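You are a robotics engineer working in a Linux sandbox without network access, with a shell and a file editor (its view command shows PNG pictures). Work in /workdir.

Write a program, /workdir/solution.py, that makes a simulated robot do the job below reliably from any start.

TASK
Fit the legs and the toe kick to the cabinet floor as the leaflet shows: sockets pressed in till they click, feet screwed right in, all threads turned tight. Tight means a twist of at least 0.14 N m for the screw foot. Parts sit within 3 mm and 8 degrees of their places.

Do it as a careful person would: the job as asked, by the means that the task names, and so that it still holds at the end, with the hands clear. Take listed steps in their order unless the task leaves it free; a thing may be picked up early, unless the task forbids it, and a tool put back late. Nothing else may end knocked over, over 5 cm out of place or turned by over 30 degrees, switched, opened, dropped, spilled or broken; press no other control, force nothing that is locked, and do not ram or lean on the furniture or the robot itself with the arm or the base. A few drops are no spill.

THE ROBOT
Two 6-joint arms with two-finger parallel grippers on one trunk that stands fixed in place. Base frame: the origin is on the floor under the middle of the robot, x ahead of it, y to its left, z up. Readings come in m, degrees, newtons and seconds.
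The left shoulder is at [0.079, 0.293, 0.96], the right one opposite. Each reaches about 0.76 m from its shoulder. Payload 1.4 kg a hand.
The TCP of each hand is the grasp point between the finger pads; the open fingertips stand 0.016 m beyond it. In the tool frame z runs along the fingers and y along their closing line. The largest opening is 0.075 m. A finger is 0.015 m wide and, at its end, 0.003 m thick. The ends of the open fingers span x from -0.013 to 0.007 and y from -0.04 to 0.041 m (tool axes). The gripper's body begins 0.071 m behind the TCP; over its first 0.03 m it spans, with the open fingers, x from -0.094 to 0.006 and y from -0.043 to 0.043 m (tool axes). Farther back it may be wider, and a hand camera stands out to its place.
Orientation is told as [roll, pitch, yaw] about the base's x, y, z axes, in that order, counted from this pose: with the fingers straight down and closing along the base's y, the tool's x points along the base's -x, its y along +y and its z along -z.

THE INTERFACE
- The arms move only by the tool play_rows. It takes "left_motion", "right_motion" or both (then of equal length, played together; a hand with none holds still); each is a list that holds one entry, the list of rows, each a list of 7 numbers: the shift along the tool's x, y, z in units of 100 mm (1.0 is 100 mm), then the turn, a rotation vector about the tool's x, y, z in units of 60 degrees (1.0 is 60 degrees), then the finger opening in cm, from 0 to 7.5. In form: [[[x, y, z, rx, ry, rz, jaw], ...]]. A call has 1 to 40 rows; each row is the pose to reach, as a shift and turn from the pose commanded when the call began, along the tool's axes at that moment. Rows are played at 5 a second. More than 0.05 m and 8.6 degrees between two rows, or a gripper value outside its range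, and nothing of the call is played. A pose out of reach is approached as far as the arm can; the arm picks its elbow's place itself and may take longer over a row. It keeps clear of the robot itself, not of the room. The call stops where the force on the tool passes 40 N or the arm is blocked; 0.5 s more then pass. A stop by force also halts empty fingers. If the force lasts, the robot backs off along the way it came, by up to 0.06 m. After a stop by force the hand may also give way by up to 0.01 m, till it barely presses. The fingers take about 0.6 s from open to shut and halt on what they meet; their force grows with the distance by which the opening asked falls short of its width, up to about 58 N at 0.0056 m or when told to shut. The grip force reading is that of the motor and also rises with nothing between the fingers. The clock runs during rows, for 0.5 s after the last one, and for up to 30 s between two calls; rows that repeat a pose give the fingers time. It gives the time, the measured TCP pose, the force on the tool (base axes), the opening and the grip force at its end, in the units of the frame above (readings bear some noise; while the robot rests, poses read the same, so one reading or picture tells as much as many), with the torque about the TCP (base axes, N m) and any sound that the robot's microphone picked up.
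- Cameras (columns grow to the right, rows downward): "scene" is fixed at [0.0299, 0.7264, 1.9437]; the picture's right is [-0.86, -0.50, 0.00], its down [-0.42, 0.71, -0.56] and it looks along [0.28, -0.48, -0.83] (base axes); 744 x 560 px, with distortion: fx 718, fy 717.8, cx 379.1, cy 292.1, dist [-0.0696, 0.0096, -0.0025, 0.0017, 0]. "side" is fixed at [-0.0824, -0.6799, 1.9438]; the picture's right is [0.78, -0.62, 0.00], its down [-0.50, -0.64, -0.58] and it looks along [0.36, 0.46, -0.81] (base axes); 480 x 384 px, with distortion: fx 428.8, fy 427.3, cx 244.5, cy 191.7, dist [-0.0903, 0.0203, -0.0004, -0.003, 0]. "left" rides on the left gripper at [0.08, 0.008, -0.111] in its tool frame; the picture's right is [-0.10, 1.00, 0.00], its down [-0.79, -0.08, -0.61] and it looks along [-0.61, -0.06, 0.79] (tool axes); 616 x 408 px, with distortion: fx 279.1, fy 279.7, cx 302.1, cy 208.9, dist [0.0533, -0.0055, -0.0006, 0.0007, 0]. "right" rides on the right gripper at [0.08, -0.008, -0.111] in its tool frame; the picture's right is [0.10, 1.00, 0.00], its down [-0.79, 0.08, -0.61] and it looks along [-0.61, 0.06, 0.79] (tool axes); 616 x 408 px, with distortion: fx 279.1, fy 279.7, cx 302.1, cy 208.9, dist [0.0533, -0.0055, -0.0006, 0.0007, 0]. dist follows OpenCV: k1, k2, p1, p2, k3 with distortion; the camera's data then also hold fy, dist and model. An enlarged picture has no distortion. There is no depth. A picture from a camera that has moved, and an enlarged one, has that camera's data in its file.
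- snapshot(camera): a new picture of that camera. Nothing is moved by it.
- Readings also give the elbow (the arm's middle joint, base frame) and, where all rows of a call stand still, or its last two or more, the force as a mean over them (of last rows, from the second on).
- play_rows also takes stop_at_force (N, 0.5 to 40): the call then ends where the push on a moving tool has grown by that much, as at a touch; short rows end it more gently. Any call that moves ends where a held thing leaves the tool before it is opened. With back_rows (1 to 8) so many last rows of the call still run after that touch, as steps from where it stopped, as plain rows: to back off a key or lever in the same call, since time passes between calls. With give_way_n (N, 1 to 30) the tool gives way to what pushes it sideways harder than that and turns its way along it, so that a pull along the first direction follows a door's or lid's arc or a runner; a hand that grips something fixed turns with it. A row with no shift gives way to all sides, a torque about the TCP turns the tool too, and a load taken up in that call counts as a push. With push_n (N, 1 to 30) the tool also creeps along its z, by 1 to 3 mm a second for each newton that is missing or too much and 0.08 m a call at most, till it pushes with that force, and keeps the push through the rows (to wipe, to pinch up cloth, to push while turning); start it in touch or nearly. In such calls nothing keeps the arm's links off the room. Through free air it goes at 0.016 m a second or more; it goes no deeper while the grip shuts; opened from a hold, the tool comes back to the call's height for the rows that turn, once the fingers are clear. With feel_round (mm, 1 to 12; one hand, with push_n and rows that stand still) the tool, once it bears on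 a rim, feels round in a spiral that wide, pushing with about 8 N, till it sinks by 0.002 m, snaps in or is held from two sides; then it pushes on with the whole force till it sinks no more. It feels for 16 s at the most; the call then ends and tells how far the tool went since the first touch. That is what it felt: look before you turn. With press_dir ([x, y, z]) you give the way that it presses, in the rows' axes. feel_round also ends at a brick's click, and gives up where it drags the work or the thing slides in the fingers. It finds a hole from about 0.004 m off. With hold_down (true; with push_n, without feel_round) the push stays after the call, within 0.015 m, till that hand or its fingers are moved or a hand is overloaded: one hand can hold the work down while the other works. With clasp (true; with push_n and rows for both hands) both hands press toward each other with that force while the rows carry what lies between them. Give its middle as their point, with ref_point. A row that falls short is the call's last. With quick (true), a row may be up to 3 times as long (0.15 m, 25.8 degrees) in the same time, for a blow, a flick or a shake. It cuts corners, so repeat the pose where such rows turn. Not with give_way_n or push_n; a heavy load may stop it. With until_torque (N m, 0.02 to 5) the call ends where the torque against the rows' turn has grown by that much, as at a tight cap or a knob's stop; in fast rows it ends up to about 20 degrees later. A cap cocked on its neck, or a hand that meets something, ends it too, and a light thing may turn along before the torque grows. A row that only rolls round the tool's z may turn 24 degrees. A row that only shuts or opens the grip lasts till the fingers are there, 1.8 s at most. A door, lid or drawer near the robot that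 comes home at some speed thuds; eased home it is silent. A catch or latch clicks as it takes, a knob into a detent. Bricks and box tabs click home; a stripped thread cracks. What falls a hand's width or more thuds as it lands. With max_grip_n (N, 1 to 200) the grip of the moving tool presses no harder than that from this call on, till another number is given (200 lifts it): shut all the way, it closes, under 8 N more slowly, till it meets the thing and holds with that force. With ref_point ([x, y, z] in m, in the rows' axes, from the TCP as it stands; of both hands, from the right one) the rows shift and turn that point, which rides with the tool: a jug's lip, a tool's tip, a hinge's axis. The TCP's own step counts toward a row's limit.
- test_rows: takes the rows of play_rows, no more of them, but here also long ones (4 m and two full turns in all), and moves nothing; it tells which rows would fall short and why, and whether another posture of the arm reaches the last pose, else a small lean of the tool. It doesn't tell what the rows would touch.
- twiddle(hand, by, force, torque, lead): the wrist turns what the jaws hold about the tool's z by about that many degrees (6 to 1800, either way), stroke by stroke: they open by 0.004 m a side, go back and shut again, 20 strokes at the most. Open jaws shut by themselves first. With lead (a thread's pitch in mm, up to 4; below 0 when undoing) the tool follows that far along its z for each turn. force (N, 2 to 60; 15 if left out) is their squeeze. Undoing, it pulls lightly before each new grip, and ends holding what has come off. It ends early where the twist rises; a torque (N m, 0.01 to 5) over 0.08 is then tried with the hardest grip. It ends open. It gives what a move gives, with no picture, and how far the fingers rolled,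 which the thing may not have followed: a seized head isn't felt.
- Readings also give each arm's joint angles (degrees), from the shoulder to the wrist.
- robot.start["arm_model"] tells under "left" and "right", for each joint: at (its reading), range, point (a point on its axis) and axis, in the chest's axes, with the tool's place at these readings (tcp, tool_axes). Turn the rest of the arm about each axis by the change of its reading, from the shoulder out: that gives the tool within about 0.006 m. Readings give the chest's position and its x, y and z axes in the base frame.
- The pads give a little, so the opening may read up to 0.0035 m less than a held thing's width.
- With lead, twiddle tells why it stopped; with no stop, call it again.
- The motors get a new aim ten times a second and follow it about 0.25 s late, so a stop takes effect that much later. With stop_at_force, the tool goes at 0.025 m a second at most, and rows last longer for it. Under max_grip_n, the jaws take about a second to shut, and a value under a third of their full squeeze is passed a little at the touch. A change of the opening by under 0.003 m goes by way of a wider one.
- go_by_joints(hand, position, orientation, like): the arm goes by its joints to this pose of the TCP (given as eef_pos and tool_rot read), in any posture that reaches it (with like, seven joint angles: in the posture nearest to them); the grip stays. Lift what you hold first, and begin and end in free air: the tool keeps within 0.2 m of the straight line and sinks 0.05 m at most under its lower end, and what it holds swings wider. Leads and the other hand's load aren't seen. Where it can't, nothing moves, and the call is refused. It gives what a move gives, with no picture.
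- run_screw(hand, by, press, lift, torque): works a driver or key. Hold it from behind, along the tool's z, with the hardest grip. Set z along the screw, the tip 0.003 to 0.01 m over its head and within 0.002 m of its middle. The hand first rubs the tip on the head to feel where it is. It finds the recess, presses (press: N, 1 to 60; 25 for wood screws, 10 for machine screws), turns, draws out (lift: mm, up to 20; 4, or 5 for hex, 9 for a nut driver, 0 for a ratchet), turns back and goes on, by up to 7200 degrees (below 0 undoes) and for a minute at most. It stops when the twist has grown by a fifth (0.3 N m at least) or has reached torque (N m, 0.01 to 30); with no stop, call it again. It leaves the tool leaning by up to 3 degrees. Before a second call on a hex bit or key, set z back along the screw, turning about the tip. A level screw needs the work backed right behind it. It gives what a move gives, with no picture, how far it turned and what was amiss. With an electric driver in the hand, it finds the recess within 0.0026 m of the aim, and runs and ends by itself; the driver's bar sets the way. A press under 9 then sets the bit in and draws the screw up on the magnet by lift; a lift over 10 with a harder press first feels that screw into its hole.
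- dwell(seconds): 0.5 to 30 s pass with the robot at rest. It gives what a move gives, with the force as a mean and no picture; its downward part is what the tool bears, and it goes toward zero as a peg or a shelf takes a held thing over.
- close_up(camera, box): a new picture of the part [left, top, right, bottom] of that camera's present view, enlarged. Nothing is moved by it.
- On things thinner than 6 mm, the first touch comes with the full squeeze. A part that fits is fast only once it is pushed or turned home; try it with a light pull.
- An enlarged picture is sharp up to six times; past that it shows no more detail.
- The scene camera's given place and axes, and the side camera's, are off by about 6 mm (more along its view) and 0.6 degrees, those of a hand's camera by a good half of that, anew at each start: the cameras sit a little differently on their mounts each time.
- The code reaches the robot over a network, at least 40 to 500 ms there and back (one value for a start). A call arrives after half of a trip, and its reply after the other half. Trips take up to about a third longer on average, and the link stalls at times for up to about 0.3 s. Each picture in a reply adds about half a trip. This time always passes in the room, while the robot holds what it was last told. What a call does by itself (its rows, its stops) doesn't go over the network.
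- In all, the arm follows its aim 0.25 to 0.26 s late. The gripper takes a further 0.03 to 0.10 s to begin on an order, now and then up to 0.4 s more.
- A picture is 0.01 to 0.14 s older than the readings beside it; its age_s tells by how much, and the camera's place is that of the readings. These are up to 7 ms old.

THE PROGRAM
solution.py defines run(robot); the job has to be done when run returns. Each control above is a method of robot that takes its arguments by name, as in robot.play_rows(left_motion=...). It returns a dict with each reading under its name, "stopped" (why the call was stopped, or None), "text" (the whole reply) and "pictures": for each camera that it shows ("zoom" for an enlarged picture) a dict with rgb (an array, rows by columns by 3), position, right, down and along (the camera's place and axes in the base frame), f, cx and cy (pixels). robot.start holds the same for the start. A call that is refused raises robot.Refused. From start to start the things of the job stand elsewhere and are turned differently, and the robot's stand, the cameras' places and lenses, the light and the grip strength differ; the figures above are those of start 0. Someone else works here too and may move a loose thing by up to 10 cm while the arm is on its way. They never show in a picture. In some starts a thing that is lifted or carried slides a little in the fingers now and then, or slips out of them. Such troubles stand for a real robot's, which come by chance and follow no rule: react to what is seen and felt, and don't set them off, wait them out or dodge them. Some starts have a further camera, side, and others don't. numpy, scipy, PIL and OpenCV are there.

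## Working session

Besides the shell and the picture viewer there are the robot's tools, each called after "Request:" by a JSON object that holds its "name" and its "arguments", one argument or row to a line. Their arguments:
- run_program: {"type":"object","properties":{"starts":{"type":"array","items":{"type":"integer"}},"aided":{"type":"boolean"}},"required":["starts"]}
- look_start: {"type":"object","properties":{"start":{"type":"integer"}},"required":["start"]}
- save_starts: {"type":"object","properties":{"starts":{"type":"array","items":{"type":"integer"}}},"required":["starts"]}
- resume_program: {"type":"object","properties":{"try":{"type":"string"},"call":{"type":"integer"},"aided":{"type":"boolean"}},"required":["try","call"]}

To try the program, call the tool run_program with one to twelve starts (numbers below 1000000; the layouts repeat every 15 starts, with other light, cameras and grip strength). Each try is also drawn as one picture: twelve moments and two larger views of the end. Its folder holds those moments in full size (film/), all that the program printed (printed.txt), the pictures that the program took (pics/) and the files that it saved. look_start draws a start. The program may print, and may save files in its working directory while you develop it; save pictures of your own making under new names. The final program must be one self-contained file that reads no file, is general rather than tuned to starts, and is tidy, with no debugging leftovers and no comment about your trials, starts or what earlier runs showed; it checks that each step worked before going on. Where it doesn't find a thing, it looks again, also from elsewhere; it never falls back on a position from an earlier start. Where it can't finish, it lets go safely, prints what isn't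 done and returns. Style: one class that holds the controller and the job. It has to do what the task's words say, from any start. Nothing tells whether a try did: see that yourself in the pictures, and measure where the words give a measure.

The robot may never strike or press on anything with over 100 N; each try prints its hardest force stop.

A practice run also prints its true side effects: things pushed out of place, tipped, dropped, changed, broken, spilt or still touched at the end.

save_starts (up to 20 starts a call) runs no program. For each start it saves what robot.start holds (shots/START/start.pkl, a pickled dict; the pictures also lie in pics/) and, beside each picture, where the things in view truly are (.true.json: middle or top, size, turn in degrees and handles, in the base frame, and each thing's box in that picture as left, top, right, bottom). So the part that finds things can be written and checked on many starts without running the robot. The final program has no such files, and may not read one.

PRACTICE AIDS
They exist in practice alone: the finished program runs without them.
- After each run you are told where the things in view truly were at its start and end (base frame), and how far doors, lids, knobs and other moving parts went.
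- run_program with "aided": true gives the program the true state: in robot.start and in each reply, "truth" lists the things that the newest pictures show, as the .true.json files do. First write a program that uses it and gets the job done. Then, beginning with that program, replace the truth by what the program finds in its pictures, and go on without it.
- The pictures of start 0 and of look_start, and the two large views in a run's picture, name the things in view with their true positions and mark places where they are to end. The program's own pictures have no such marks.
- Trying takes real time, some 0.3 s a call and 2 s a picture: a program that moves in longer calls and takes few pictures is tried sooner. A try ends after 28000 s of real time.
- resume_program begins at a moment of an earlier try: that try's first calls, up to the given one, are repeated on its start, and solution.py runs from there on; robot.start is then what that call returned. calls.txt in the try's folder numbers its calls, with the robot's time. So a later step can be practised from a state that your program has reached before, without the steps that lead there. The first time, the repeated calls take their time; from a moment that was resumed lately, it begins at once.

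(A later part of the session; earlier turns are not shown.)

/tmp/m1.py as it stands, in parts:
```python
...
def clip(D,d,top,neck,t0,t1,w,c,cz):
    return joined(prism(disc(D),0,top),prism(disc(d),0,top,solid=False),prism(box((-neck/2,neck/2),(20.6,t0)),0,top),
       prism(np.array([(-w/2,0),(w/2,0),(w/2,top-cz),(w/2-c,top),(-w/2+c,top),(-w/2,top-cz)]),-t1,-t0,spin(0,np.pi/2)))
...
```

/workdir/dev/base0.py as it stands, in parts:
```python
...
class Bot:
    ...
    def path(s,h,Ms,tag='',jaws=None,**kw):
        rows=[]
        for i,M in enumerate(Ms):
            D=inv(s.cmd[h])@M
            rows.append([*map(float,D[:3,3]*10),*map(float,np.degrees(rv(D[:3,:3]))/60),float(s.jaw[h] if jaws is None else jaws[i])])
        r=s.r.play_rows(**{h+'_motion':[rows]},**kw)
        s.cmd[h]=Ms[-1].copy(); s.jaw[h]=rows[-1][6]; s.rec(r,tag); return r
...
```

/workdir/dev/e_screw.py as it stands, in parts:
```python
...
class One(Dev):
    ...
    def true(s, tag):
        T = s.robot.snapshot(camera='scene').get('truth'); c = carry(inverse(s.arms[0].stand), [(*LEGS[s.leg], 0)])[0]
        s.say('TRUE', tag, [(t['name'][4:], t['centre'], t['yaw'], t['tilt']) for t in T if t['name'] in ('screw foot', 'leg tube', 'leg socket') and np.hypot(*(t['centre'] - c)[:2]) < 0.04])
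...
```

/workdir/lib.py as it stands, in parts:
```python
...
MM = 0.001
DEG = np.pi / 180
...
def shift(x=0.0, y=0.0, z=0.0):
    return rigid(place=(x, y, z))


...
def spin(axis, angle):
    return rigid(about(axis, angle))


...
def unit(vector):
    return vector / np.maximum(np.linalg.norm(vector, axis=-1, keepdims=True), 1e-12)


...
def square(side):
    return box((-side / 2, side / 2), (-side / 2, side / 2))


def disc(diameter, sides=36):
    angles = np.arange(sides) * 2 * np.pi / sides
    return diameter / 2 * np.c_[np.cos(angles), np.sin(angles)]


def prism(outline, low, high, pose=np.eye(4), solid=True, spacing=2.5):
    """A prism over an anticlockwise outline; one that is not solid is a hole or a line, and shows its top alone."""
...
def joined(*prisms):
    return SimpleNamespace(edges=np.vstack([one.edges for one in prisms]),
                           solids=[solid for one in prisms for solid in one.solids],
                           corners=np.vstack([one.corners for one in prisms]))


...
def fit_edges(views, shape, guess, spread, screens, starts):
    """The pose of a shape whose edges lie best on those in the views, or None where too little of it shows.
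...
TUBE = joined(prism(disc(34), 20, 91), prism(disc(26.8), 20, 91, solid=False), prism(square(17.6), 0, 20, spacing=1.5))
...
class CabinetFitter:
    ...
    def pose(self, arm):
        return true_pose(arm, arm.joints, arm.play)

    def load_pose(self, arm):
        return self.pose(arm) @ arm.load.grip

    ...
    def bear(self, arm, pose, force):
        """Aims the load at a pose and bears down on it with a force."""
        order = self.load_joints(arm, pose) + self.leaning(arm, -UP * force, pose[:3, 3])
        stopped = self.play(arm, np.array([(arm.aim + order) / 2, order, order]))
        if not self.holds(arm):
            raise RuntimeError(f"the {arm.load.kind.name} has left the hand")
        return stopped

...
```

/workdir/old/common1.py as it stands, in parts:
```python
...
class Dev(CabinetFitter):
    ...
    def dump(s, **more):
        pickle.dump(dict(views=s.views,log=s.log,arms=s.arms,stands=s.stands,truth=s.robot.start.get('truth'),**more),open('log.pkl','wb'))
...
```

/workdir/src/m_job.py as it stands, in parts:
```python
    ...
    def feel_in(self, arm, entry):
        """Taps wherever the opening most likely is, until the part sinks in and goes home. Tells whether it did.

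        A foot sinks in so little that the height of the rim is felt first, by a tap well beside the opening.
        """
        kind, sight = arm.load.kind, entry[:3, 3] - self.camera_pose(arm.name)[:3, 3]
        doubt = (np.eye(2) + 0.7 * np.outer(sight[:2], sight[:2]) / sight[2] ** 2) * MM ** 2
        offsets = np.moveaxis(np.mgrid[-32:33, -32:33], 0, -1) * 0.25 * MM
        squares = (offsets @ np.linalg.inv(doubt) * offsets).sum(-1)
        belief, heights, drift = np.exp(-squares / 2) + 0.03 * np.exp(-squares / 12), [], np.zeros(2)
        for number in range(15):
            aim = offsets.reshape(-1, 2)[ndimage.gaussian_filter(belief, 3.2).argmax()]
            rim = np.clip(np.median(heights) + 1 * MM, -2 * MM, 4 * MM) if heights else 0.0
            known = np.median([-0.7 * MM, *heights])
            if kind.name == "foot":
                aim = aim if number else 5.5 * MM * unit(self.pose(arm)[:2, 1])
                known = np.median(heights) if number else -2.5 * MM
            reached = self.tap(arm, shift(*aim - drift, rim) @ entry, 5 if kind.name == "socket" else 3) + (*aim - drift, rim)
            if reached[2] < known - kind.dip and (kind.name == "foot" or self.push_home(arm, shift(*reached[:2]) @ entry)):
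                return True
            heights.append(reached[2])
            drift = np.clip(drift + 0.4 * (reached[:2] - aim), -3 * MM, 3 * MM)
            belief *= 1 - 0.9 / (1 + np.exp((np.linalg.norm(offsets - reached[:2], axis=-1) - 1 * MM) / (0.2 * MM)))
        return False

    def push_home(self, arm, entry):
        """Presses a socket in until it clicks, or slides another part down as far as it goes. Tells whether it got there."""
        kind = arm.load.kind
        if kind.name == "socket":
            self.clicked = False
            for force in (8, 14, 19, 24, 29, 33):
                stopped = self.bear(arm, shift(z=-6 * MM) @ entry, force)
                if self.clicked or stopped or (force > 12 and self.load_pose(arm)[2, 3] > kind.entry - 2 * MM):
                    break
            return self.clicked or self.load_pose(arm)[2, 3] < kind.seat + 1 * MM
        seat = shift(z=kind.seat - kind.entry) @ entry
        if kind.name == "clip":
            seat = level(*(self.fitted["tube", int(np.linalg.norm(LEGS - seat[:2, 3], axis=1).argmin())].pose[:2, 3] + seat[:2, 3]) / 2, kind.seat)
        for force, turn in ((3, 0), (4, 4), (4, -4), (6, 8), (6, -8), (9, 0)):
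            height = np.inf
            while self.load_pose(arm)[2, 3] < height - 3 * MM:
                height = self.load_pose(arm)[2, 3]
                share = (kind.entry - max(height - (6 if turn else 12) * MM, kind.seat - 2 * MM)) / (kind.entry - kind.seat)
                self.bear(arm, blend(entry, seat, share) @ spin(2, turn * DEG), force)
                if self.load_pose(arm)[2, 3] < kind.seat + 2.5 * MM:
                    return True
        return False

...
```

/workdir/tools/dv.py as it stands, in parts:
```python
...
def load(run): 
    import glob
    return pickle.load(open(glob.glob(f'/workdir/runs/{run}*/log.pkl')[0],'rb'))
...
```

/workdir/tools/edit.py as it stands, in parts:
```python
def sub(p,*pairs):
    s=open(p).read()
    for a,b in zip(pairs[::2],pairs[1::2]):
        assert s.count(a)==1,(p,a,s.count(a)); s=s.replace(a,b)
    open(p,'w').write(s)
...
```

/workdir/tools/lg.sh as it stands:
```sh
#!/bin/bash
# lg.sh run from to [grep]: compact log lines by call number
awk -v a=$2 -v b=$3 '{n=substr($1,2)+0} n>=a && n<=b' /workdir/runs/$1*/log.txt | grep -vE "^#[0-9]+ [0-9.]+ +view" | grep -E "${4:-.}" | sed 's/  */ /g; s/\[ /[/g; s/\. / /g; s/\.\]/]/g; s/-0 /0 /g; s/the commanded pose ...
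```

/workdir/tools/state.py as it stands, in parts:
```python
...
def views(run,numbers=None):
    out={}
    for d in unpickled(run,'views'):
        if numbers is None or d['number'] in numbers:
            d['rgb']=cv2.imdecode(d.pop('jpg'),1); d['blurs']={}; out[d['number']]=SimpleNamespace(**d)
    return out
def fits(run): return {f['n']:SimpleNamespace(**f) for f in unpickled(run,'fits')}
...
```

```bash
cd /workdir; grep -n snap runs/023_start106/log.txt | cut -c1-130; W=150 Q='s/ T \[.*e \[[^]]*\]//' tools/lg.sh 023_start106 440 520 'STEP|fit|bear|tap<feel_in 3|RESULT' | cut -c1-140 | head -50; cat runs/023_start106/printed.txt | tail -5
```

```text
93:#77 131.1     r bear<push_home 3 load [  75.8 -121.9    5.3] off [19.3  8.3 42.6  2.4 -4.3 -0.1] F [ 3.7  1.2 16.3] T [-0.2   0
156:#120 186.8     l bear<push_home 3 load [ 74.  121.8   4. ] off [ 27.8 -22.3  51.9  -5.6  -6.1  -0.1] F [ 2.1 -0.7 17.8] T [ 0.
219:#162 244.5     r bear<push_home 3 load [ -75.1 -121.8    6.5] off [ 0.8  7.1 20.5  1.8  0.4 -0.3] F [ 1.3  0.2 16.7] T [-0.04 
1225:#874 1372.1     r tap<feel_in 3 load [-74.3 120.3 109.6] off [ 0.3  2.6  9.8  0.9 -0.3 -0. ] F [2.9 3.3 5.5] T [ 0.02 -0.04  
#440 634.4 fit61 refit<look_closely TUBE v[78] moved [0.3 2 -0.1 0 0.1 -5.6] at [-1.1 1.4 17.4 0 0.1 -48.5] score 0.90 n 111
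#447 642.9 fit62 regard_load<fetch TUBE v[79] moved [0.2 -0.1 -0.1 0 0.1 2.4] at [-3.8 -0.6 53.6 -0.9 0.7 -46 ] score 0.87 n 78
#449 646.2 fit63 regard_load<take_aim TUBE v[80] moved [-0.2 -0.1 0.2 -0.2 -0.3 0.7] at [72.9 -118.9 72.9 0 -0.2 -88.9] score 0.85 n 78
#449 646.2 fit64 take_aim<deliver SOCKET v[80] moved [1.2 -0.9 0 0 0 -0.1] at [76.2 -120.9 9 0 0 0 ] score 0.69 n 172
#451 649.5 r tap<feel_in 3 load [75.8 -120.5 35 ] off [8.6 2.7 3.3 0.6 -2 0 ] F [2.5 1 -0.2]
#452 650.7 r bear<push_home 3 load [76.3 -121.1 24.1] off [9.4 1.9 10.3 0.6 -2.1 -0.1] F [0.7 0.4 5.4]
#452 650.7 RESULT push_home True
#452 650.7 RESULT feel_in True
#456 654.3 fit65 leave_on_leg<deliver TUBE v[81] moved [0.7 0 0.7 0 -0.2 -0.1] at [77 -121.1 25.2 0.2 -0.2 -90.2] score 0.88 n 103
#456 654.3 STEP 2 x tube real 1667 cpu 94
#459 663.0 fit66 refit<look_closely TUBE v[82] moved [-0.6 1.8 0.2 0.2 0.2 -5 ] at [-17.3 446 -0.4 0.2 0.1 -5.2] score 0.87 n 110
#467 671.6 fit67 regard_load<fetch TUBE v[83] moved [-0.1 0 0.8 0 0.1 -0.2] at [-18.7 445.7 41.3 0.1 0.8 -5.3] score 0.95 n 77
#469 676.2 fit68 regard_load<take_aim TUBE v[84] moved [0.1 0 -0.1 0 -0.1 2.1] at [-75.9 122.9 72.1 0.3 0.4 -87.4] score 0.91 n 77
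#469 676.2 fit69 take_aim<deliver SOCKET v[84] moved [-2.1 -4.1 0 0 0 -0.1] at [-77.1 115.9 9 0 0 -0.8] score 0.71 n 172
#471 679.4 l tap<feel_in 3 load [-75.7 116 52.2] off [7.5 -6.5 18.6 -1.8 -1.6 -0.3] F [-0.4 0.9 14.7]
#473 682.1 l tap<feel_in 3 load [-83.8 122.8 36.4] off [1.9 -1.3 -0.9 -0.4 0 -0.2] F [2.6 -1.6 0.7]
#474 683.4 l bear<push_home 3 load [-84.7 123.5 32 ] off [5.2 -5.9 14.5 -1.3 -0.9 -0.1] F [0.7 -0.8 9.7]
#475 684.6 l bear<push_home 3 load [-84.7 123.3 31.8] off [5.8 -6.6 16.3 -1.4 -1 -0.2] F [0 -0.8 14 ]
#476 685.9 l bear<push_home 3 load [-84.3 122.8 31.9] off [8 -8.9 15.4 -2.3 -1.7 -1.3] F [0.9 0.4 11.1]
#477 687.2 l bear<push_home 3 load [-84.7 121.5 31.8] off [7.5 -9.8 15.1 -2.7 -2 0.7] F [-2.4 1.6 9.4]
#478 688.4 l bear<push_home 3 load [-82.9 121.3 31.6] off [13.5 -15.2 19.5 -3.6 -2.9 -1.3] F [-0.2 0.7 12 ]
#479 689.7 l bear<push_home 3 load [-84.7 119 31.5] off [11.9 -16.5 19.4 -3.9 -3.1 0.6] F [-2.5 -0.1 12.8]
#480 690.9 l bear<push_home 3 load [-83.7 118.5 31.2] off [19.2 -24.1 28.4 -5.6 -4.1 -1.4] F [0 0 16.9]
#480 690.9 RESULT push_home False
#482 693.9 l tap<feel_in 3 load [-80 118.4 33 ] off [2.7 -2.3 0.3 -0.8 -0.4 -0.1] F [-2.9 3.5 2.1]
#483 695.1 l bear<push_home 3 load [-79.8 117.4 31.7] off [5.8 -7.3 16.2 -1.8 -1.5 -0.2] F [-0.5 0.5 12.4]
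#484 696.5 l bear<push_home 3 load [-79.5 117.9 31.9] off [8.5 -9.6 15.7 -2.4 -2.3 -0.7] F [3.1 -0.1 9.8]
#485 697.8 l bear<push_home 3 load [-79.9 116.7 31.8] off [8.1 -10.6 15.4 -2.5 -2.5 0.8] F [-2.4 1.2 9.4]
#486 699.0 l bear<push_home 3 load [-78.9 118.4 31.6] off [13.4 -14.1 19.8 -3.4 -3.3 -0.8] F [0.8 0.8 11.7]
#487 700.3 l bear<push_home 3 load [-80.5 115.4 31.8] off [12 -16.3 20 -3.7 -3.6 0.6] F [-2.1 1.1 11 ]
#488 701.5 l bear<push_home 3 load [-79.9 116.1 31.1] off [19.2 -22.8 28.8 -5.3 -4.4 -1.1] F [0.8 -0.1 15.4]
#488 701.5 RESULT push_home False
#490 704.5 l tap<feel_in 3 load [-80 119.3 33.2] off [1.7 -1.7 1.9 -0.4 -0.5 0.1] F [-2.8 1.6 3 ]
#491 705.7 l bear<push_home 3 load [-79.2 118.8 31.9] off [6.4 -7.2 16.5 -1.3 -1.5 0.1] F [0.5 -0.3 11.1]
#492 707.0 l bear<push_home 3 load [-80 119.3 32 ] off [8.2 -8.8 15.5 -2.4 -2 -0.8] F [0.6 -0.2 9.4]
#493 708.2 l bear<push_home 3 load [-80 118.5 31.9] off [8.1 -9.6 15.3 -2.6 -2.4 1 ] F [-1.5 0.9 8.4]
#494 709.5 l bear<push_home 3 load [-78.4 119.5 31.6] off [13.8 -13.7 19.7 -3.5 -3.3 -0.4] F [-0.3 -0.5 11.9]
#495 710.8 l bear<push_home 3 load [-76.4 117.8 29 ] off [15.7 -14.8 17.2 -3.7 -3.6 3.8] F [-1.5 -0.8 8.8]
#496 712.0 l bear<push_home 3 load [-76 118.7 26.4] off [21.8 -21.3 24 -5.3 -4.9 -0.3] F [1.4 0.4 13 ]
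#496 712.0 RESULT push_home True
#496 712.0 RESULT feel_in True
#500 715.6 fit70 leave_on_leg<deliver TUBE v[85] moved [1.4 -0.7 3.5 0.3 -0.6 0.7] at [-74.6 117.9 28 0.7 -0.2 -89.4] score 0.91 n 103
#500 715.6 STEP 1 x tube real 1823 cpu 98
#502 721.4 fit71 refit<look_closely TUBE v[86] moved [0.6 2.4 -0.4 0.1 0.1 -4.1] at [176.7 295.2 -0.8 0 0 -7.6] score 0.88 n 112
#508 728.7 fit72 regard_load<fetch TUBE v[87] moved [-0.1 -1.1 0.6 -0.7 0 1.2] at [173.7 294.7 34.4 -0.6 0.9 -6.4] score 0.92 n 75
#510 734.7 fit73 regard_load<take_aim TUBE v[88] moved [0.5 0.1 0 0 -0.4 0.6] at [-73.7 -116.5 70.3 0.5 0.3 -88.8] score 0.86 n 74
#510 734.7 fit74 take_aim<deliver SOCKET v[88] moved [-0.4 -2.4 0 0.1 0 -0.3] at [-75.4 -122.4 9 0.1 0 -0.2] score 0.74 n 169
#512 738.0 l tap<feel_in 3 load [-74.5 -121.1 39.2] off [5.5 -9.1 13.9 -2.6 -1.4 -0.2] F [0.9 -1 1.7]
#513 739.2 l bear<push_home 3 load [-74 -121.1 24.6] off [5.3 -10.8 13.1 -2.5 -1.4 -0.2] F [1.4 -2.4 4.4]
#513 739.2 RESULT push_home True
The legs and the toe kick are fitted.
t 1588.1 real 3617 cpu 170
```

```bash
cd /workdir; W=170 tools/lg.sh 023_start104 200 400 'fit.*TUBE|STEP|RESULT feel|GRASP' | cut -c1-140; python3 - <<'E'
import json,glob
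for n in (1,14,4,6,9,12):
    f=glob.glob(f'/workdir/shots/{n}/*scene*.true.json')+glob.glob(f'/workdir/shots/{n}/pics/*scene*.true.json')
    t=json.load(open(f[0]))
    t=t if isinstance(t,list) else t.get('things',t)
    print(n,[ (x.get('name'),x.get('turn')) for x in t if 'tube' in str(x.get('name'))] or str(t)[:300])
E
```

```text
#200 304.3 GRASP left tube [269 282 56] pitch 45 joints [-5 70 42 24 -5 -3]
#207 311.6 fit43 regard_load<fetch TUBE v[66] moved [0.5 0.8 0.3 0.7 -0.2 5.2] at [256.7 284.8 23.1 2.2 2.4 50.5] score 0.74 n 74
#209 318.0 fit44 regard_load<take_aim TUBE v[67] moved [0.2 0 0 0.1 -0.3 0.1] at [75 -118.2 71.6 0.3 -0.1 0.6] score 0.75 n 74
#239 358.9 RESULT feel_in False
#242 361.3 fit46 regard_load<take_aim TUBE v[68] moved [0 -0.1 0 -0.1 0 1.6] at [73 -120.1 70.6 0.3 0.2 1.7] score 0.77 n 74
#272 401.4 RESULT feel_in False
#275 405.3 fit48 regard_load<set_down TUBE v[69] moved [-0.4 0 0.1 0.1 0.2 6.3] at [-4.3 -0.7 57.1 0.8 1.1 20.6] score 0.74 n 73
#282 413.6 fit49 refit<look_closely TUBE v[70] moved [0.5 -0.4 0.5 -0.1 0 2.2] at [2.1 -1.2 18.5 -0.1 0 17.2] score 0.95 n 104
#282 413.6 STEP 1 x tube real 1193 cpu 80
#285 424.1 fit50 refit<look_closely TUBE v[71] moved [0.1 1.8 -0.9 -0.1 0.1 -9.1] at [2.2 0.6 17.5 -0.1 0.1 8.1] score 0.85 n 110
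#286 425.5 GRASP right tube [2 1 73] pitch 20 joints [35 41 82 35 -4 -3]
#292 431.5 fit51 regard_load<fetch TUBE v[72] moved [0.2 0.2 0.4 0 -0.2 0.5] at [-1 -0.7 53.3 -0.6 0.9 8.8] score 0.81 n 78
#294 434.0 fit52 regard_load<take_aim TUBE v[73] moved [0.3 -0.3 -0.3 -0.3 0 -3.1] at [74.5 -120 71.4 -0.8 0.2 -3.2] score 0.71 n 78
#324 473.8 RESULT feel_in False
#327 476.2 fit54 regard_load<take_aim TUBE v[74] moved [-0.3 -0.1 0.1 -0.1 0.2 -1.6] at [71.1 -122.3 63.5 -0.3 1.1 -1.7] score 0.72 n 79
#357 516.5 RESULT feel_in False
#360 520.2 fit56 regard_load<set_down TUBE v[75] moved [-0.2 0.3 0.1 0.2 0 -1.9] at [27 -284.3 69.5 0.2 0.1 -31.2] score 0.74 n 79
#367 528.5 fit57 refit<look_closely TUBE v[76] moved [0.1 0.2 0.6 -0.4 0 -2.4] at [30.8 -285 24.6 -0.4 -0.1 -32.4] score 0.84 n 108
#367 528.5 STEP 1 x tube real 1455 cpu 83
#369 531.9 fit58 refit<look_closely TUBE v[77] moved [0 -0.7 -0.4 -0.1 -0.2 -25.4] at [30.9 -285.7 24.2 -0.4 -0.2 -57.8] score 0.90 n 109
#370 533.2 GRASP right tube [31 -285 79] pitch 20 joints [-1 29 102 29 2 10]
#376 540.0 fit59 regard_load<fetch TUBE v[78] moved [0.7 0.7 1.3 -0.1 -0.1 -0.5] at [27.1 -284.7 61.6 -1.1 0.7 -58.3] score 0.90 n 78
#378 543.6 fit60 regard_load<take_aim TUBE v[79] moved [0 -0.3 0.1 -0.1 0 -0.1] at [74.9 -123.4 71.7 -0.2 0.1 -0.8] score 0.89 n 79
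#381 547.8 RESULT feel_in True
#385 551.2 fit62 leave_on_leg<deliver TUBE v[80] moved [0.4 0.7 0.9 -0.3 0.1 -0.1] at [75.3 -119.9 25.4 -0.3 0.1 0.3] score 0.85 n 93
#385 551.2 STEP 2 x clip real 1501 cpu 86
#388 558.7 GRASP right clip [194 -435 14] pitch 30 joints [-13 70 45 37 11 23]
#396 569.1 fit66 take_aim<deliver TUBE v[83] moved [0.8 0.9 0 -0.3 0.6 0 ] at [-74.7 -120.6 24.5 -0.7 0.3 -89.9] score 0.90 n 58
1 [('leg tube', None), ('leg tube', None), ('leg tube', None), ('leg tube', None)]
14 [('leg tube', None), ('leg tube', None), ('leg tube', None), ('leg tube', None)]
4 [('leg tube', None), ('leg tube', None), ('leg tube', None), ('leg tube', None)]
6 [('leg tube', None), ('leg tube', None), ('leg tube', None), ('leg tube', None)]
9 [('leg tube', None), ('leg tube', None), ('leg tube', None), ('leg tube', None)]
12 [('leg tube', None), ('leg tube', None), ('leg tube', None), ('leg tube', None)]
```

```bash
cd /workdir; sed -n 95,224p src/c_shapes.py; cat tools/state.py | head -40
```

```text
    point's share: points that fall together in the picture count as one.
    """
    rows = visible_edges(view, shape, pose, screens)
    points, tangents = shape.edges[rows, :3], shape.edges[rows, 3:6]
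    pixels = project(view, carry(pose, points))
    slopes = np.stack([project(view, carry(pose, points + 1e-5 * axis)) - pixels for axis in np.eye(3)], -1) / 1e-5
    along = (slopes @ tangents[..., None])[..., 0]
    scale = view.focal[0] / np.linalg.norm(carry(pose, [shape.corners.mean(0)])[0] - view.pose[:3, 3])
    keep = np.linalg.norm(along, axis=1) > 0.25 * scale
    if not keep.any():
        return None
    points, pixels, slopes, along = points[keep], pixels[keep], slopes[keep], unit(along[keep])
    across = along[:, ::-1] * [1, -1]
    step = max(reach * scale / steps, 0.5)
    image = smoothed(view, int(np.clip(np.log2(step * 1.3), 0, 4)))
    line = pixels[:, None] + np.arange(-steps - 1, steps + 2)[:, None] * step * across[:, None]
    wide = np.clip(scale * 0.7 * MM, 1, 5) * along[:, None]
    colours = [sample(image, line + n * wide) for n in (-1, 0, 1)]
    change = sum(colours) / 3
    change = np.linalg.norm(change[:, 2:] - change[:, :-2], axis=2) / min(step, 1.0)
    crossing = np.linalg.norm(colours[2] - colours[0], axis=2)[:, 1:-1] / max(1.0, np.linalg.norm(wide[0]) / step / 2)
    moves = (across[:, None] @ slopes)[:, 0] / scale
    shares = 1 / np.maximum(1 - cdist(pixels, pixels, "sqeuclidean") / (2.5 * MM * scale) ** 2, 0).sum(1)
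    return SimpleNamespace(shares=shares, change=change, clean=change / (change + 0.7 * crossing + 0.05),
                           moves=np.c_[moves, np.cross(points, moves)], step=step / scale, pixel=1 / scale)


def edge_peaks(profile, count=3):
    """Offsets (metres) and weights of the clearest edges in each profile."""
    change = profile.change
    left, middle, right = change[:, :-2], change[:, 1:-1], change[:, 2:]
    weights = np.where((middle > left) & (middle >= right), profile.clean[:, 1:-1] ** 2, 0)
    weights *= (middle / ndimage.maximum_filter1d(change + 1e-6, 7, axis=1)[:, 1:-1]) ** 2
    offsets = np.arange(middle.shape[1]) - middle.shape[1] // 2 + (left - right) / np.minimum(2 * (left - 2 * middle + right), -1e-9)
    best = np.argsort(-weights, axis=1)[:, :count]
    weights = np.take_along_axis(weights, best, 1)
    return np.where(weights > 0, np.take_along_axis(offsets, best, 1), 0) * profile.step, weights


def edge_evidence(views, shape, pose, reach, screens):
    """The edge profiles of several views as one, with their peaks; None where too little of the shape shows."""
    profiles = [profile for profile in (edge_profiles(view, shape, pose, reach, screens) for view in views) if profile]
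    if sum(len(profile.shares) for profile in profiles) < 8:
        return None
    offsets, weights = (np.vstack(column) for column in zip(*map(edge_peaks, profiles)))
    steps, pixels, shares = (np.concatenate([getattr(profile, name) * np.ones(len(profile.shares)) for profile in profiles])
                             for name in ("step", "pixel", "shares"))
    return SimpleNamespace(moves=np.vstack([profile.moves for profile in profiles]), offsets=offsets, weights=weights,
                           steps=steps, pixels=pixels, shares=shares, clean=np.vstack([profile.clean for profile in profiles]))


def likely_states(evidence, root, count):
    """The best few of many random states (twists in units of their spread), by the edges that they would lie on."""
    tries = np.vstack([np.zeros(6), np.random.default_rng(0).uniform(-2.3, 2.3, (1500, 6))])
    tries *= np.where(np.linalg.norm(evidence.moves @ root, axis=0) > 0.3 * np.linalg.norm(evidence.steps), 1, 0)
    tries[::2] *= 0.5
    marks = np.pad(ndimage.gaussian_filter1d(evidence.clean ** 2, 0.8, axis=1), ((0, 0), (1, 1)))
    shifts = tries @ (evidence.moves @ root).T / evidence.steps
    places = np.clip(np.rint(shifts).astype(int) + marks.shape[1] // 2, 0, marks.shape[1] - 1)
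    merit, best = np.average(marks[np.arange(len(marks)), places], 1, evidence.shares) - 0.002 * (tries ** 2).sum(1), []
    for _ in range(count):
        best.append(merit.argmax())
        merit[((shifts - shifts[best[-1]]) ** 2).mean(1) < 4] = -np.inf
    return tries[list(dict.fromkeys(best))]


def refine_shape(views, shape, guess, root, state, reach, screens):
    """Draws a shape's edges onto the nearest ones in the views, with a shrinking reach."""
    for last in (False, False, True):
        evidence = edge_evidence(views, shape, guess @ from_twist(root @ state), 1.5 * MM if last else reach, screens)
        if evidence is None:
            return None
        moves, change = evidence.moves @ root, np.zeros(6)
        for width in (2.5, 2.0, 1.5, 1.2, 1.0):
            sigma = width * np.hypot(evidence.steps, 0.15 * MM)
            misses = evidence.offsets - (moves @ change)[:, None]
            belief = evidence.weights * np.exp(-0.5 * (misses / sigma[:, None]) ** 2)
            belief *= 1.4 * evidence.shares[:, None] / (belief.sum(1, keepdims=True) + 0.08)
            doubt = np.linalg.inv(moves.T @ (moves * (belief.sum(1) / (3 * sigma) ** 2)[:, None]) + np.eye(6))
            change = change + doubt @ (moves.T @ ((belief * misses).sum(1) / (3 * sigma) ** 2) - state - change)
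        state, reach = state + change, max(reach / 2, 2 * MM)
    misses = (evidence.offsets - (moves @ change)[:, None]) / np.hypot(0.7 * evidence.pixels, 0.35 * MM)[:, None]
    score = np.average((np.clip(evidence.weights / 0.3, 0, 1) * np.exp(-0.5 * misses ** 2)).max(1), weights=evidence.shares)
    return SimpleNamespace(pose=guess @ from_twist(root @ state), covariance=root @ doubt @ root.T, score=score,
                           count=evidence.shares.sum(), merit=score - 0.002 * state @ state)


def best_of(fits):
    return max(filter(None, fits), key=lambda fit: fit.merit, default=None)


def fit_edges(views, shape, guess, spread, screens, starts):
    """The pose of a shape whose edges lie best on those in the views, or None where too little of it shows.

    spread tells how far the guess may be off: six deviations in its own axes, or the root of a covariance.
    The result's score is the share of the visible edge points that were found.
    """
    root = np.diag(spread) if np.ndim(spread) == 1 else spread
    swings = root[:3] + np.cross(root[3:].T, shape.corners[:, None]).swapaxes(1, 2)
    reach = max(2.4 * np.linalg.norm(swings, axis=2).max(), 2 * MM)
    evidence = edge_evidence(views, shape, guess, reach, screens)
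    if evidence is None:
        return None
    return best_of(refine_shape(views, shape, guess, root, state, max(reach / 3, 2 * MM), screens)
                   for state in likely_states(evidence, root, starts))


def tab_turn(views, pose, screens):
    """The turn of a clip about its ring that puts its tab where the views show orange; 0 where it is about there."""
    turns = wrap(np.arange(0, 360, 5) * DEG)
    points, marks = carry(pose @ spin(2, turns), TAB_POINTS).reshape(-1, 3), np.zeros(len(turns))
    for view in views:
        eye, pixels = view.pose[:3, 3], project(view, points)
        seen = in_picture(view, pixels) & ~hidden(2 * points - eye, eye, CLIP.solids[:1], pose, 1 * MM)
        for screen, screen_pose in (*view.screens, *screens):
            seen &= ~hidden(points, eye, screen.solids, screen_pose, 0.7 * MM)
        red, green, _ = sample(cv2.blur(view.rgb, (3, 3)), pixels[None])[0].T + 6.0
        marks += (np.clip((red / green - ORANGE) / 0.15, -1, 1) * seen).reshape(len(turns), -1).mean(1)
    best = (marks - 0.02 * np.abs(turns)).argmax()
    return turns[best] * (marks[best] > marks[np.abs(turns) < 12 * DEG].max() + 0.1)


def fit_shape(views, shape, guess, spread, screens=(), starts=4):
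    """Like fit_edges; but a clip, whose ring fits at any turn, is also tried with its tab where its colour shows."""
    fit = fit_edges(views, shape, guess, spread, screens, starts)
    turn = tab_turn(views, fit.pose, screens) if fit and shape is CLIP else 0
    if turn:
        spread = np.r_[[0.7 * MM] * 3, np.array([0.5, 0.5, 7]) * DEG]
        fit = best_of((fit, fit_edges(views, shape, fit.pose @ spin(2, turn), spread, screens, 3)))
    return fit
import sys; sys.path.insert(0,'/workdir/tools')
from dv import *
import lib, glob
SHARED = {**{n: v for n, v in vars(lib).items() if isinstance(v, SimpleNamespace)}, **{'kind ' + n: k for n, k in KINDS.items()}}
class Loader(pickle.Unpickler):
    def persistent_load(s, n): return SHARED[n]
def unpickled(run,what):
    f = open(f'/workdir/runs/{run}/{what}.pkl', 'rb')
    while True:
        try: yield Loader(f).load()
        except EOFError: return
def views(run,numbers=None):
    out={}
    for d in unpickled(run,'views'):
        if numbers is None or d['number'] in numbers:
            d['rgb']=cv2.imdecode(d.pop('jpg'),1); d['blurs']={}; out[d['number']]=SimpleNamespace(**d)
    return out
def fits(run): return {f['n']:SimpleNamespace(**f) for f in unpickled(run,'fits')}
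def states(run): return list(unpickled(run,'states'))
def show(run,ns,which=0):
    F=fits(run); V=views(run,{n for k in ns for n in F[k].views}); ims=[]
    for k in ns:
        f=F[k]
        for n in f.views if which is None else f.views[which:which+1]:
            v=V[n]; im=bright(v.rgb); draw(im,v,f.shape,f.guess,(0,120,255),f.screens,0.7)
            if f.fit: draw(im,v,f.shape,f.fit.pose,(255,0,0),f.screens,0.9)
            cv2.putText(im,f'{run[4:]} fit{k} {f.who[0]} {f.fit.score if f.fit else 0:.2f}',(5,18),0,0.55,(0,255,0),2); ims.append(im)
    return ims
if __name__=='__main__':
    ims=[]
    for a in sys.argv[1:]:
        run,ns=a.split(':'); ims+=show(run,[int(n) for n in ns.split(',')],None)
    sheet(ims,min(len(ims),2 if len(ims)<=4 else 3),scale=1 if len(ims)<=4 else 0.8)
```

```bash
cd /workdir; export OMP_NUM_THREADS=1 OPENBLAS_NUM_THREADS=1; timeout 200 python3 tools/state.py 023_start104:49,50,58 023_start106:32,40,47; ls -la /tmp/a.png
```

```text
-rw-r--r-- 1 agent agent 1272381 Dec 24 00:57 /tmp/a.png
```

View /tmp/a.png

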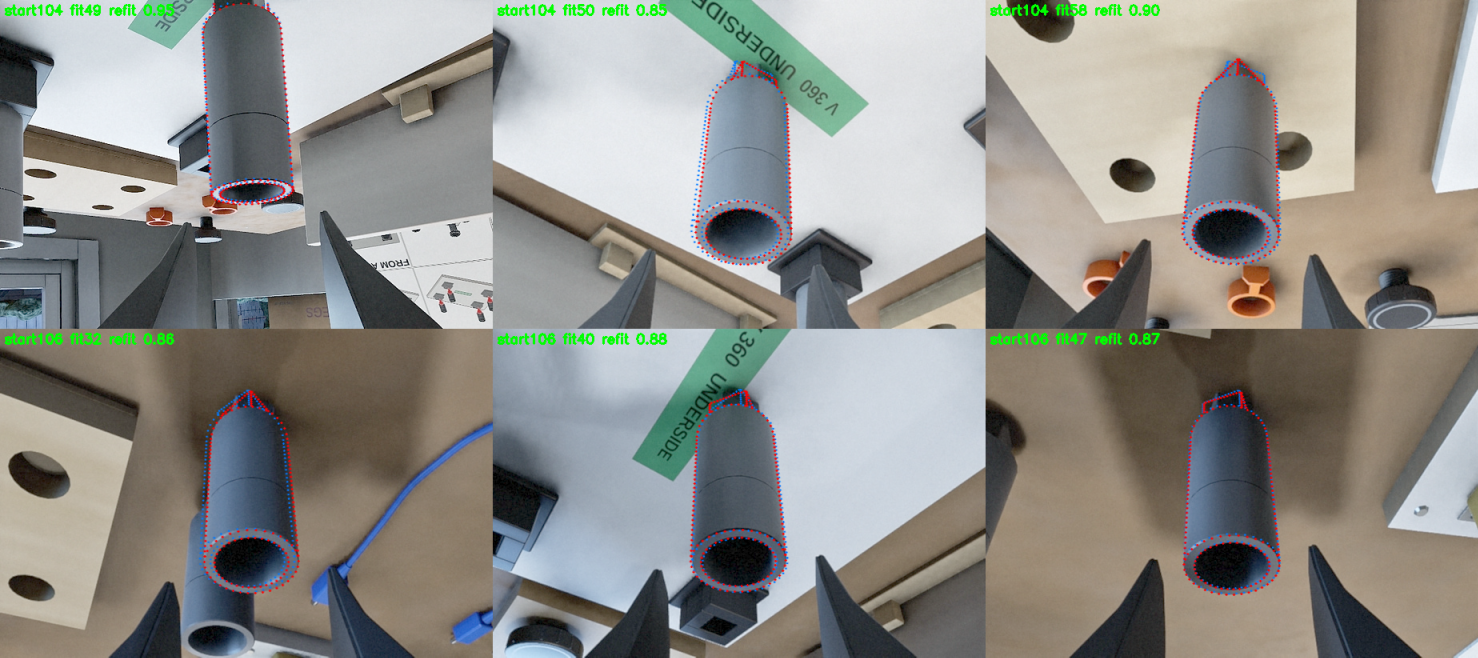

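```bash
cd /workdir; export OMP_NUM_THREADS=1 OPENBLAS_NUM_THREADS=1; sed -n 1,94p src/c_shapes.py | grep -n "^def \|\"\"\"" ; cat > tools/spigot_data.py <<'E'
import sys,re,glob; sys.path.insert(0,'/workdir/tools')
from state import *
cases=[]
for f in sorted(glob.glob('/workdir/runs/02[23]_start*/log.txt')):
    run=f.split('/')[-2]; seq=[]; items=[]
    for l in open(f):
        m=re.search(r'fit(\d+) (refit<look_closely|regard_load<fetch|regard_load<take_aim) TUBE.*score',l)
        if 'STEP' in l: seq=[]
        if m: seq.append(int(m.group(1)))
        if 'RESULT feel_in' in l and seq:
            items.append((list(seq),'True' in l)); seq=[]
    F=fits(run); V=views(run,{F[n].views[0] for s,_ in items for n in s})
    for k,(s,ok) in enumerate(items):
        for n in s:
            v=V[F[n].views[0]]; v.jpg=cv2.imencode('.jpg',v.rgb,[1,97])[1]; d=dict(vars(v)); d.pop('rgb')
            cases.append(dict(run=run,group=k,n=n,ok=ok,who=F[n].who[1],view=d,pose=F[n].fit.pose,screens=F[n].screens,score=F[n].fit.score))
pickle.dump(cases,open('/tmp/spigot.pkl','wb')); print(len(cases))
E
timeout 500 python3 tools/spigot_data.py
```

```text
6:def box(x, y):
10:def square(side):
14:def disc(diameter, sides=36):
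19:def prism(outline, low, high, pose=np.eye(4), solid=True, spacing=2.5):
20:    """A prism over an anticlockwise outline; one that is not solid is a hole or a line, and shows its top alone."""
40:def convex(corners):
41:    """A convex body: its planes, and a ball round it."""
47:def joined(*prisms):
53:def hidden(points, eye, solids, pose=np.eye(4), margin=0.0):
54:    """Which points these solids, grown by a margin, hide from the eye."""
69:def visible_edges(view, shape, pose, screens=()):
70:    """The rows of a shape's edges that a view shows, past the screens: pairs of a shape and its pose."""
83:def smoothed(view, level_number):
84:    """The picture at a contrast that shows dark things too, blurred by 2 ** level_number * 0.7 pixels."""
91:def edge_profiles(view, shape, pose, reach, screens=(), steps=12):
92:    """How much of an edge the picture shows across each visible edge point, within reach (metres) either way.
320
```

```bash
cd /workdir; export OMP_NUM_THREADS=1 OPENBLAS_NUM_THREADS=1; cat > tools/spigot_test.py <<'E'
import sys; sys.path.insert(0,'/workdir/tools')
from state import *
from lib import *
cases=pickle.load(open('/tmp/spigot.pkl','rb'))
SPIGOT=joined(prism(square(17.6),0,20,spacing=1.5)); BODY=joined(prism(disc(34),20,91))
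turns=np.arange(-45,45,7.5)
def curve(v,pose,screens):
    out=[];cnt=[]
    for t in turns:
        f=fit_edges([v],SPIGOT,pose@spin(2,t*DEG),np.r_[0.4*MM,0.4*MM,0.4*MM,1e-4,1e-4,2*DEG],[*screens,(BODY,pose)],1)
        out.append(f.merit if f else 0); cnt.append(f.count if f else 0)
    return np.array(out),np.array(cnt)
res=[]
for c in cases:
    v=SimpleNamespace(**c['view']); v.rgb=cv2.imdecode(v.jpg,1); v.blurs={}
    s,n=curve(v,c['pose'],c['screens']); res.append((s,n))
pickle.dump(res,open('/tmp/spigot_res.pkl','wb'))
last=None;line=''
for c,(s,n) in zip(cases,res):
    if (c['run'],c['group'])!=last:
        if line: print(line)
        line='%s %s '%(c['run'][9:],'ok ' if c['ok'] else 'BAD'); last=(c['run'],c['group'])
    line+=' | %s %+3.0f %.2f/%.2f n%d'%(c['who'][0],turns[s.argmax()],s.max(),s[np.abs(turns)<8].max(),n.mean())
print(line)
E
timeout 560 python3 tools/spigot_test.py > /tmp/sp.txt; grep BAD /tmp/sp.txt | cut -c1-150; grep -c ok /tmp/sp.txt; grep ok /tmp/sp.txt | grep -E '[+-](15|22|30|38|45)' | cut -c1-150
```

```text
66 BAD  | l -45 0.00/0.00 n0 | f -30 0.90/0.22 n12 | t -30 0.81/0.28 n12
66 BAD  | t -30 0.86/0.27 n12
84 BAD  | l -45 0.00/0.00 n0 | f -22 0.80/0.37 n11 | t -15 0.80/0.68 n11
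87 BAD  | l -45 0.00/0.00 n0 | f -15 0.83/0.49 n19 | t -15 0.78/0.49 n19
104 BAD  | l -45 0.00/0.00 n0 | l -45 0.00/0.00 n0 | f -38 0.91/0.35 n19 | t -38 0.91/0.29 n19
104 BAD  | t -38 0.94/0.30 n19
104 BAD  | l -30 0.78/0.38 n8 | f -38 0.89/0.20 n11 | t -30 0.78/0.26 n11
104 BAD  | t -30 0.89/0.25 n11
106 BAD  | l +30 0.76/0.40 n9 | f +30 0.90/0.30 n11 | t +30 0.75/0.27 n11
106 BAD  | t +30 0.78/0.29 n11
106 BAD  | l -38 0.67/0.30 n7 | f -38 0.91/0.19 n11 | t -38 0.74/0.26 n11
106 BAD  | t -38 0.79/0.20 n11
106 BAD  | l -30 0.63/0.44 n9 | f -38 0.96/0.25 n11 | t -38 0.79/0.28 n11
106 BAD  | t -30 0.87/0.27 n11
107 BAD  | l -38 0.88/0.20 n9 | f -45 0.00/0.00 n0 | t -45 0.00/0.00 n0
107 BAD  | t -45 0.00/0.00 n0
107 BAD  | l +30 0.45/0.33 n2 | f -38 0.88/0.14 n13 | t -38 0.85/0.21 n13
107 BAD  | t -38 0.87/0.18 n14
107 BAD  | l  +0 0.86/0.86 n12 | f  +0 0.89/0.89 n13 | t  +0 0.87/0.87 n13
109 BAD  | l +15 0.65/0.44 n9 | f +15 0.93/0.40 n11 | t +15 0.83/0.54 n11
109 BAD  | t +15 0.75/0.66 n11
114 BAD  | l -22 0.57/0.16 n9 | f -22 0.89/0.22 n11 | t  -8 0.82/0.82 n11
92
60 ok   | l  +0 0.86/0.86 n5 | f -45 0.00/0.00 n0 | t -45 0.00/0.00 n0
63 ok   | l -15 0.64/0.52 n9 | f  -8 0.92/0.92 n11 | t  +0 0.77/0.77 n11
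63 ok   | l -38 0.51/0.38 n5 | f  +0 0.95/0.95 n6 | t  +0 0.91/0.91 n16
63 ok   | l -45 0.00/0.00 n0 | f -45 0.00/0.00 n0 | t -45 0.00/0.00 n0
79 ok   | l +15 0.47/0.35 n1 | f  +0 0.92/0.92 n10 | t  +0 0.92/0.92 n10
84 ok   | l -45 0.00/0.00 n0 | f  +0 0.93/0.93 n18 | t  +0 0.85/0.85 n17
87 ok   | l +22 0.56/0.26 n14 | f  +0 0.94/0.94 n16 | t  +0 0.97/0.97 n16
102 ok   | l -22 0.77/0.74 n5 | f  +0 0.81/0.81 n19 | t  +0 0.82/0.82 n19
103 ok   | l -45 0.00/0.00 n0 | f -45 0.00/0.00 n0 | t -45 0.00/0.00 n0
105 ok   | l -45 0.00/0.00 n0 | f -45 0.00/0.00 n0 | t -45 0.00/0.00 n0
107 ok   | l -45 0.41/0.00 n2 | f  +0 0.93/0.93 n12 | t  +0 0.88/0.88 n12
109 ok   | l -45 0.00/0.00 n0 | f  +0 0.80/0.80 n21 | t  +0 0.75/0.75 n20
112 ok   | l +38 0.71/0.27 n13 | f +38 0.95/0.19 n16 | t +38 0.84/0.18 n16 | t  +0 0.84/0.84 n16
112 ok   | l -45 0.00/0.00 n0 | f  +0 0.93/0.93 n19 | t  +0 0.86/0.86 n19
114 ok   | l -45 0.00/0.00 n0 | f  +0 0.88/0.88 n11 | t  +0 0.85/0.85 n11
114 ok   | l -45 0.00/0.00 n0 | f  +0 0.95/0.95 n17 | t  +0 0.94/0.94 n17
```

```bash
cd /workdir; cp -r src old/src_023; cat tools/edit.py; python3 - <<'E'
import sys; sys.path.insert(0,'tools')
from edit import *
sub('src/m_job.py','''        for number in range(15):
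            aim = offsets''','''        self.clicked = False
        for number in range(6 if kind.name == "tube" else 15):
            aim = offsets''',
'''                aim = aim if number else 5.5 * MM * unit(self.pose(arm)[:2, 1])
                known = np.median(heights) if number else -2.5 * MM
''','''                aim = aim if number else 9 * MM * unit(self.pose(arm)[:2, 1])
                known = max(np.median(heights), -1.5 * MM if number > 2 else -np.inf) if number else -2.3 * MM
''',
'''            if reached[2] < known - kind.dip and''','''            if kind.name == "foot" and reached[2] < -11 * MM:
                raise RuntimeError("the foot didn't meet its tube")
            if reached[2] < known - kind.dip and''',
'''            drift = np.clip(drift + 0.4 * (reached[:2] - aim), -3 * MM, 3 * MM)
            belief *= 1 - 0.9''','''            drift = np.clip(drift + 0.4 * (reached[:2] - aim), -3 * MM, 3 * MM)
            belief *= 1 - 0.9''',
'''            self.clicked = False
            for force in (8, 14, 19, 24, 29, 33):
                stopped = self.bear(arm, shift(z=-6 * MM) @ entry, force)
                if self.clicked or stopped or (force > 12 and self.load_pose(arm)[2, 3] > kind.entry - 2 * MM):
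                    break
            return self.clicked or self.load_pose(arm)[2, 3] < kind.seat + 1 * MM
''','''            for force in (8, 14, 19, 24, 29, 32):
                stopped = self.bear(arm, shift(z=-6 * MM) @ entry, force)
                if self.clicked or stopped or (force > 12 and self.load_pose(arm)[2, 3] > kind.entry - max(force - 15, 8) * MM / 2):
                    break
            for force in (12, 2) * (not self.clicked):
                self.bear(arm, entry, force)
            return self.clicked or self.load_pose(arm)[2, 3] < kind.seat + 1 * MM
''')
E
grep -n "RISE\b.*=\|HOVER.*=" src/*.py | head -5
```

```text
def sub(p,*pairs):
    s=open(p).read()
    for a,b in zip(pairs[::2],pairs[1::2]):
        assert s.count(a)==1,(p,a,s.count(a)); s=s.replace(a,b)
    open(p,'w').write(s)
def between(p,a,b,new):
    s=open(p).read(); i=s.index(a); j=s.index(b,i) if b else len(s); open(p,'w').write(s[:i]+new+s[j:])
src/f_plan.py:26:RISE = 45 * MM  # how far over a place the hand arrives and leaves
src/f_plan.py:27:NIP_RISE = 25 * MM  # the same where the arm is at full stretch
src/f_plan.py:28:HOVER = 25 * MM  # how far over its leg a part is aimed
src/f_plan.py:90:def pose_costs(arm, poses, gap, bodies, rise=RISE, askew=8 * DEG, margin=(1 * MM, 0.0)):
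```

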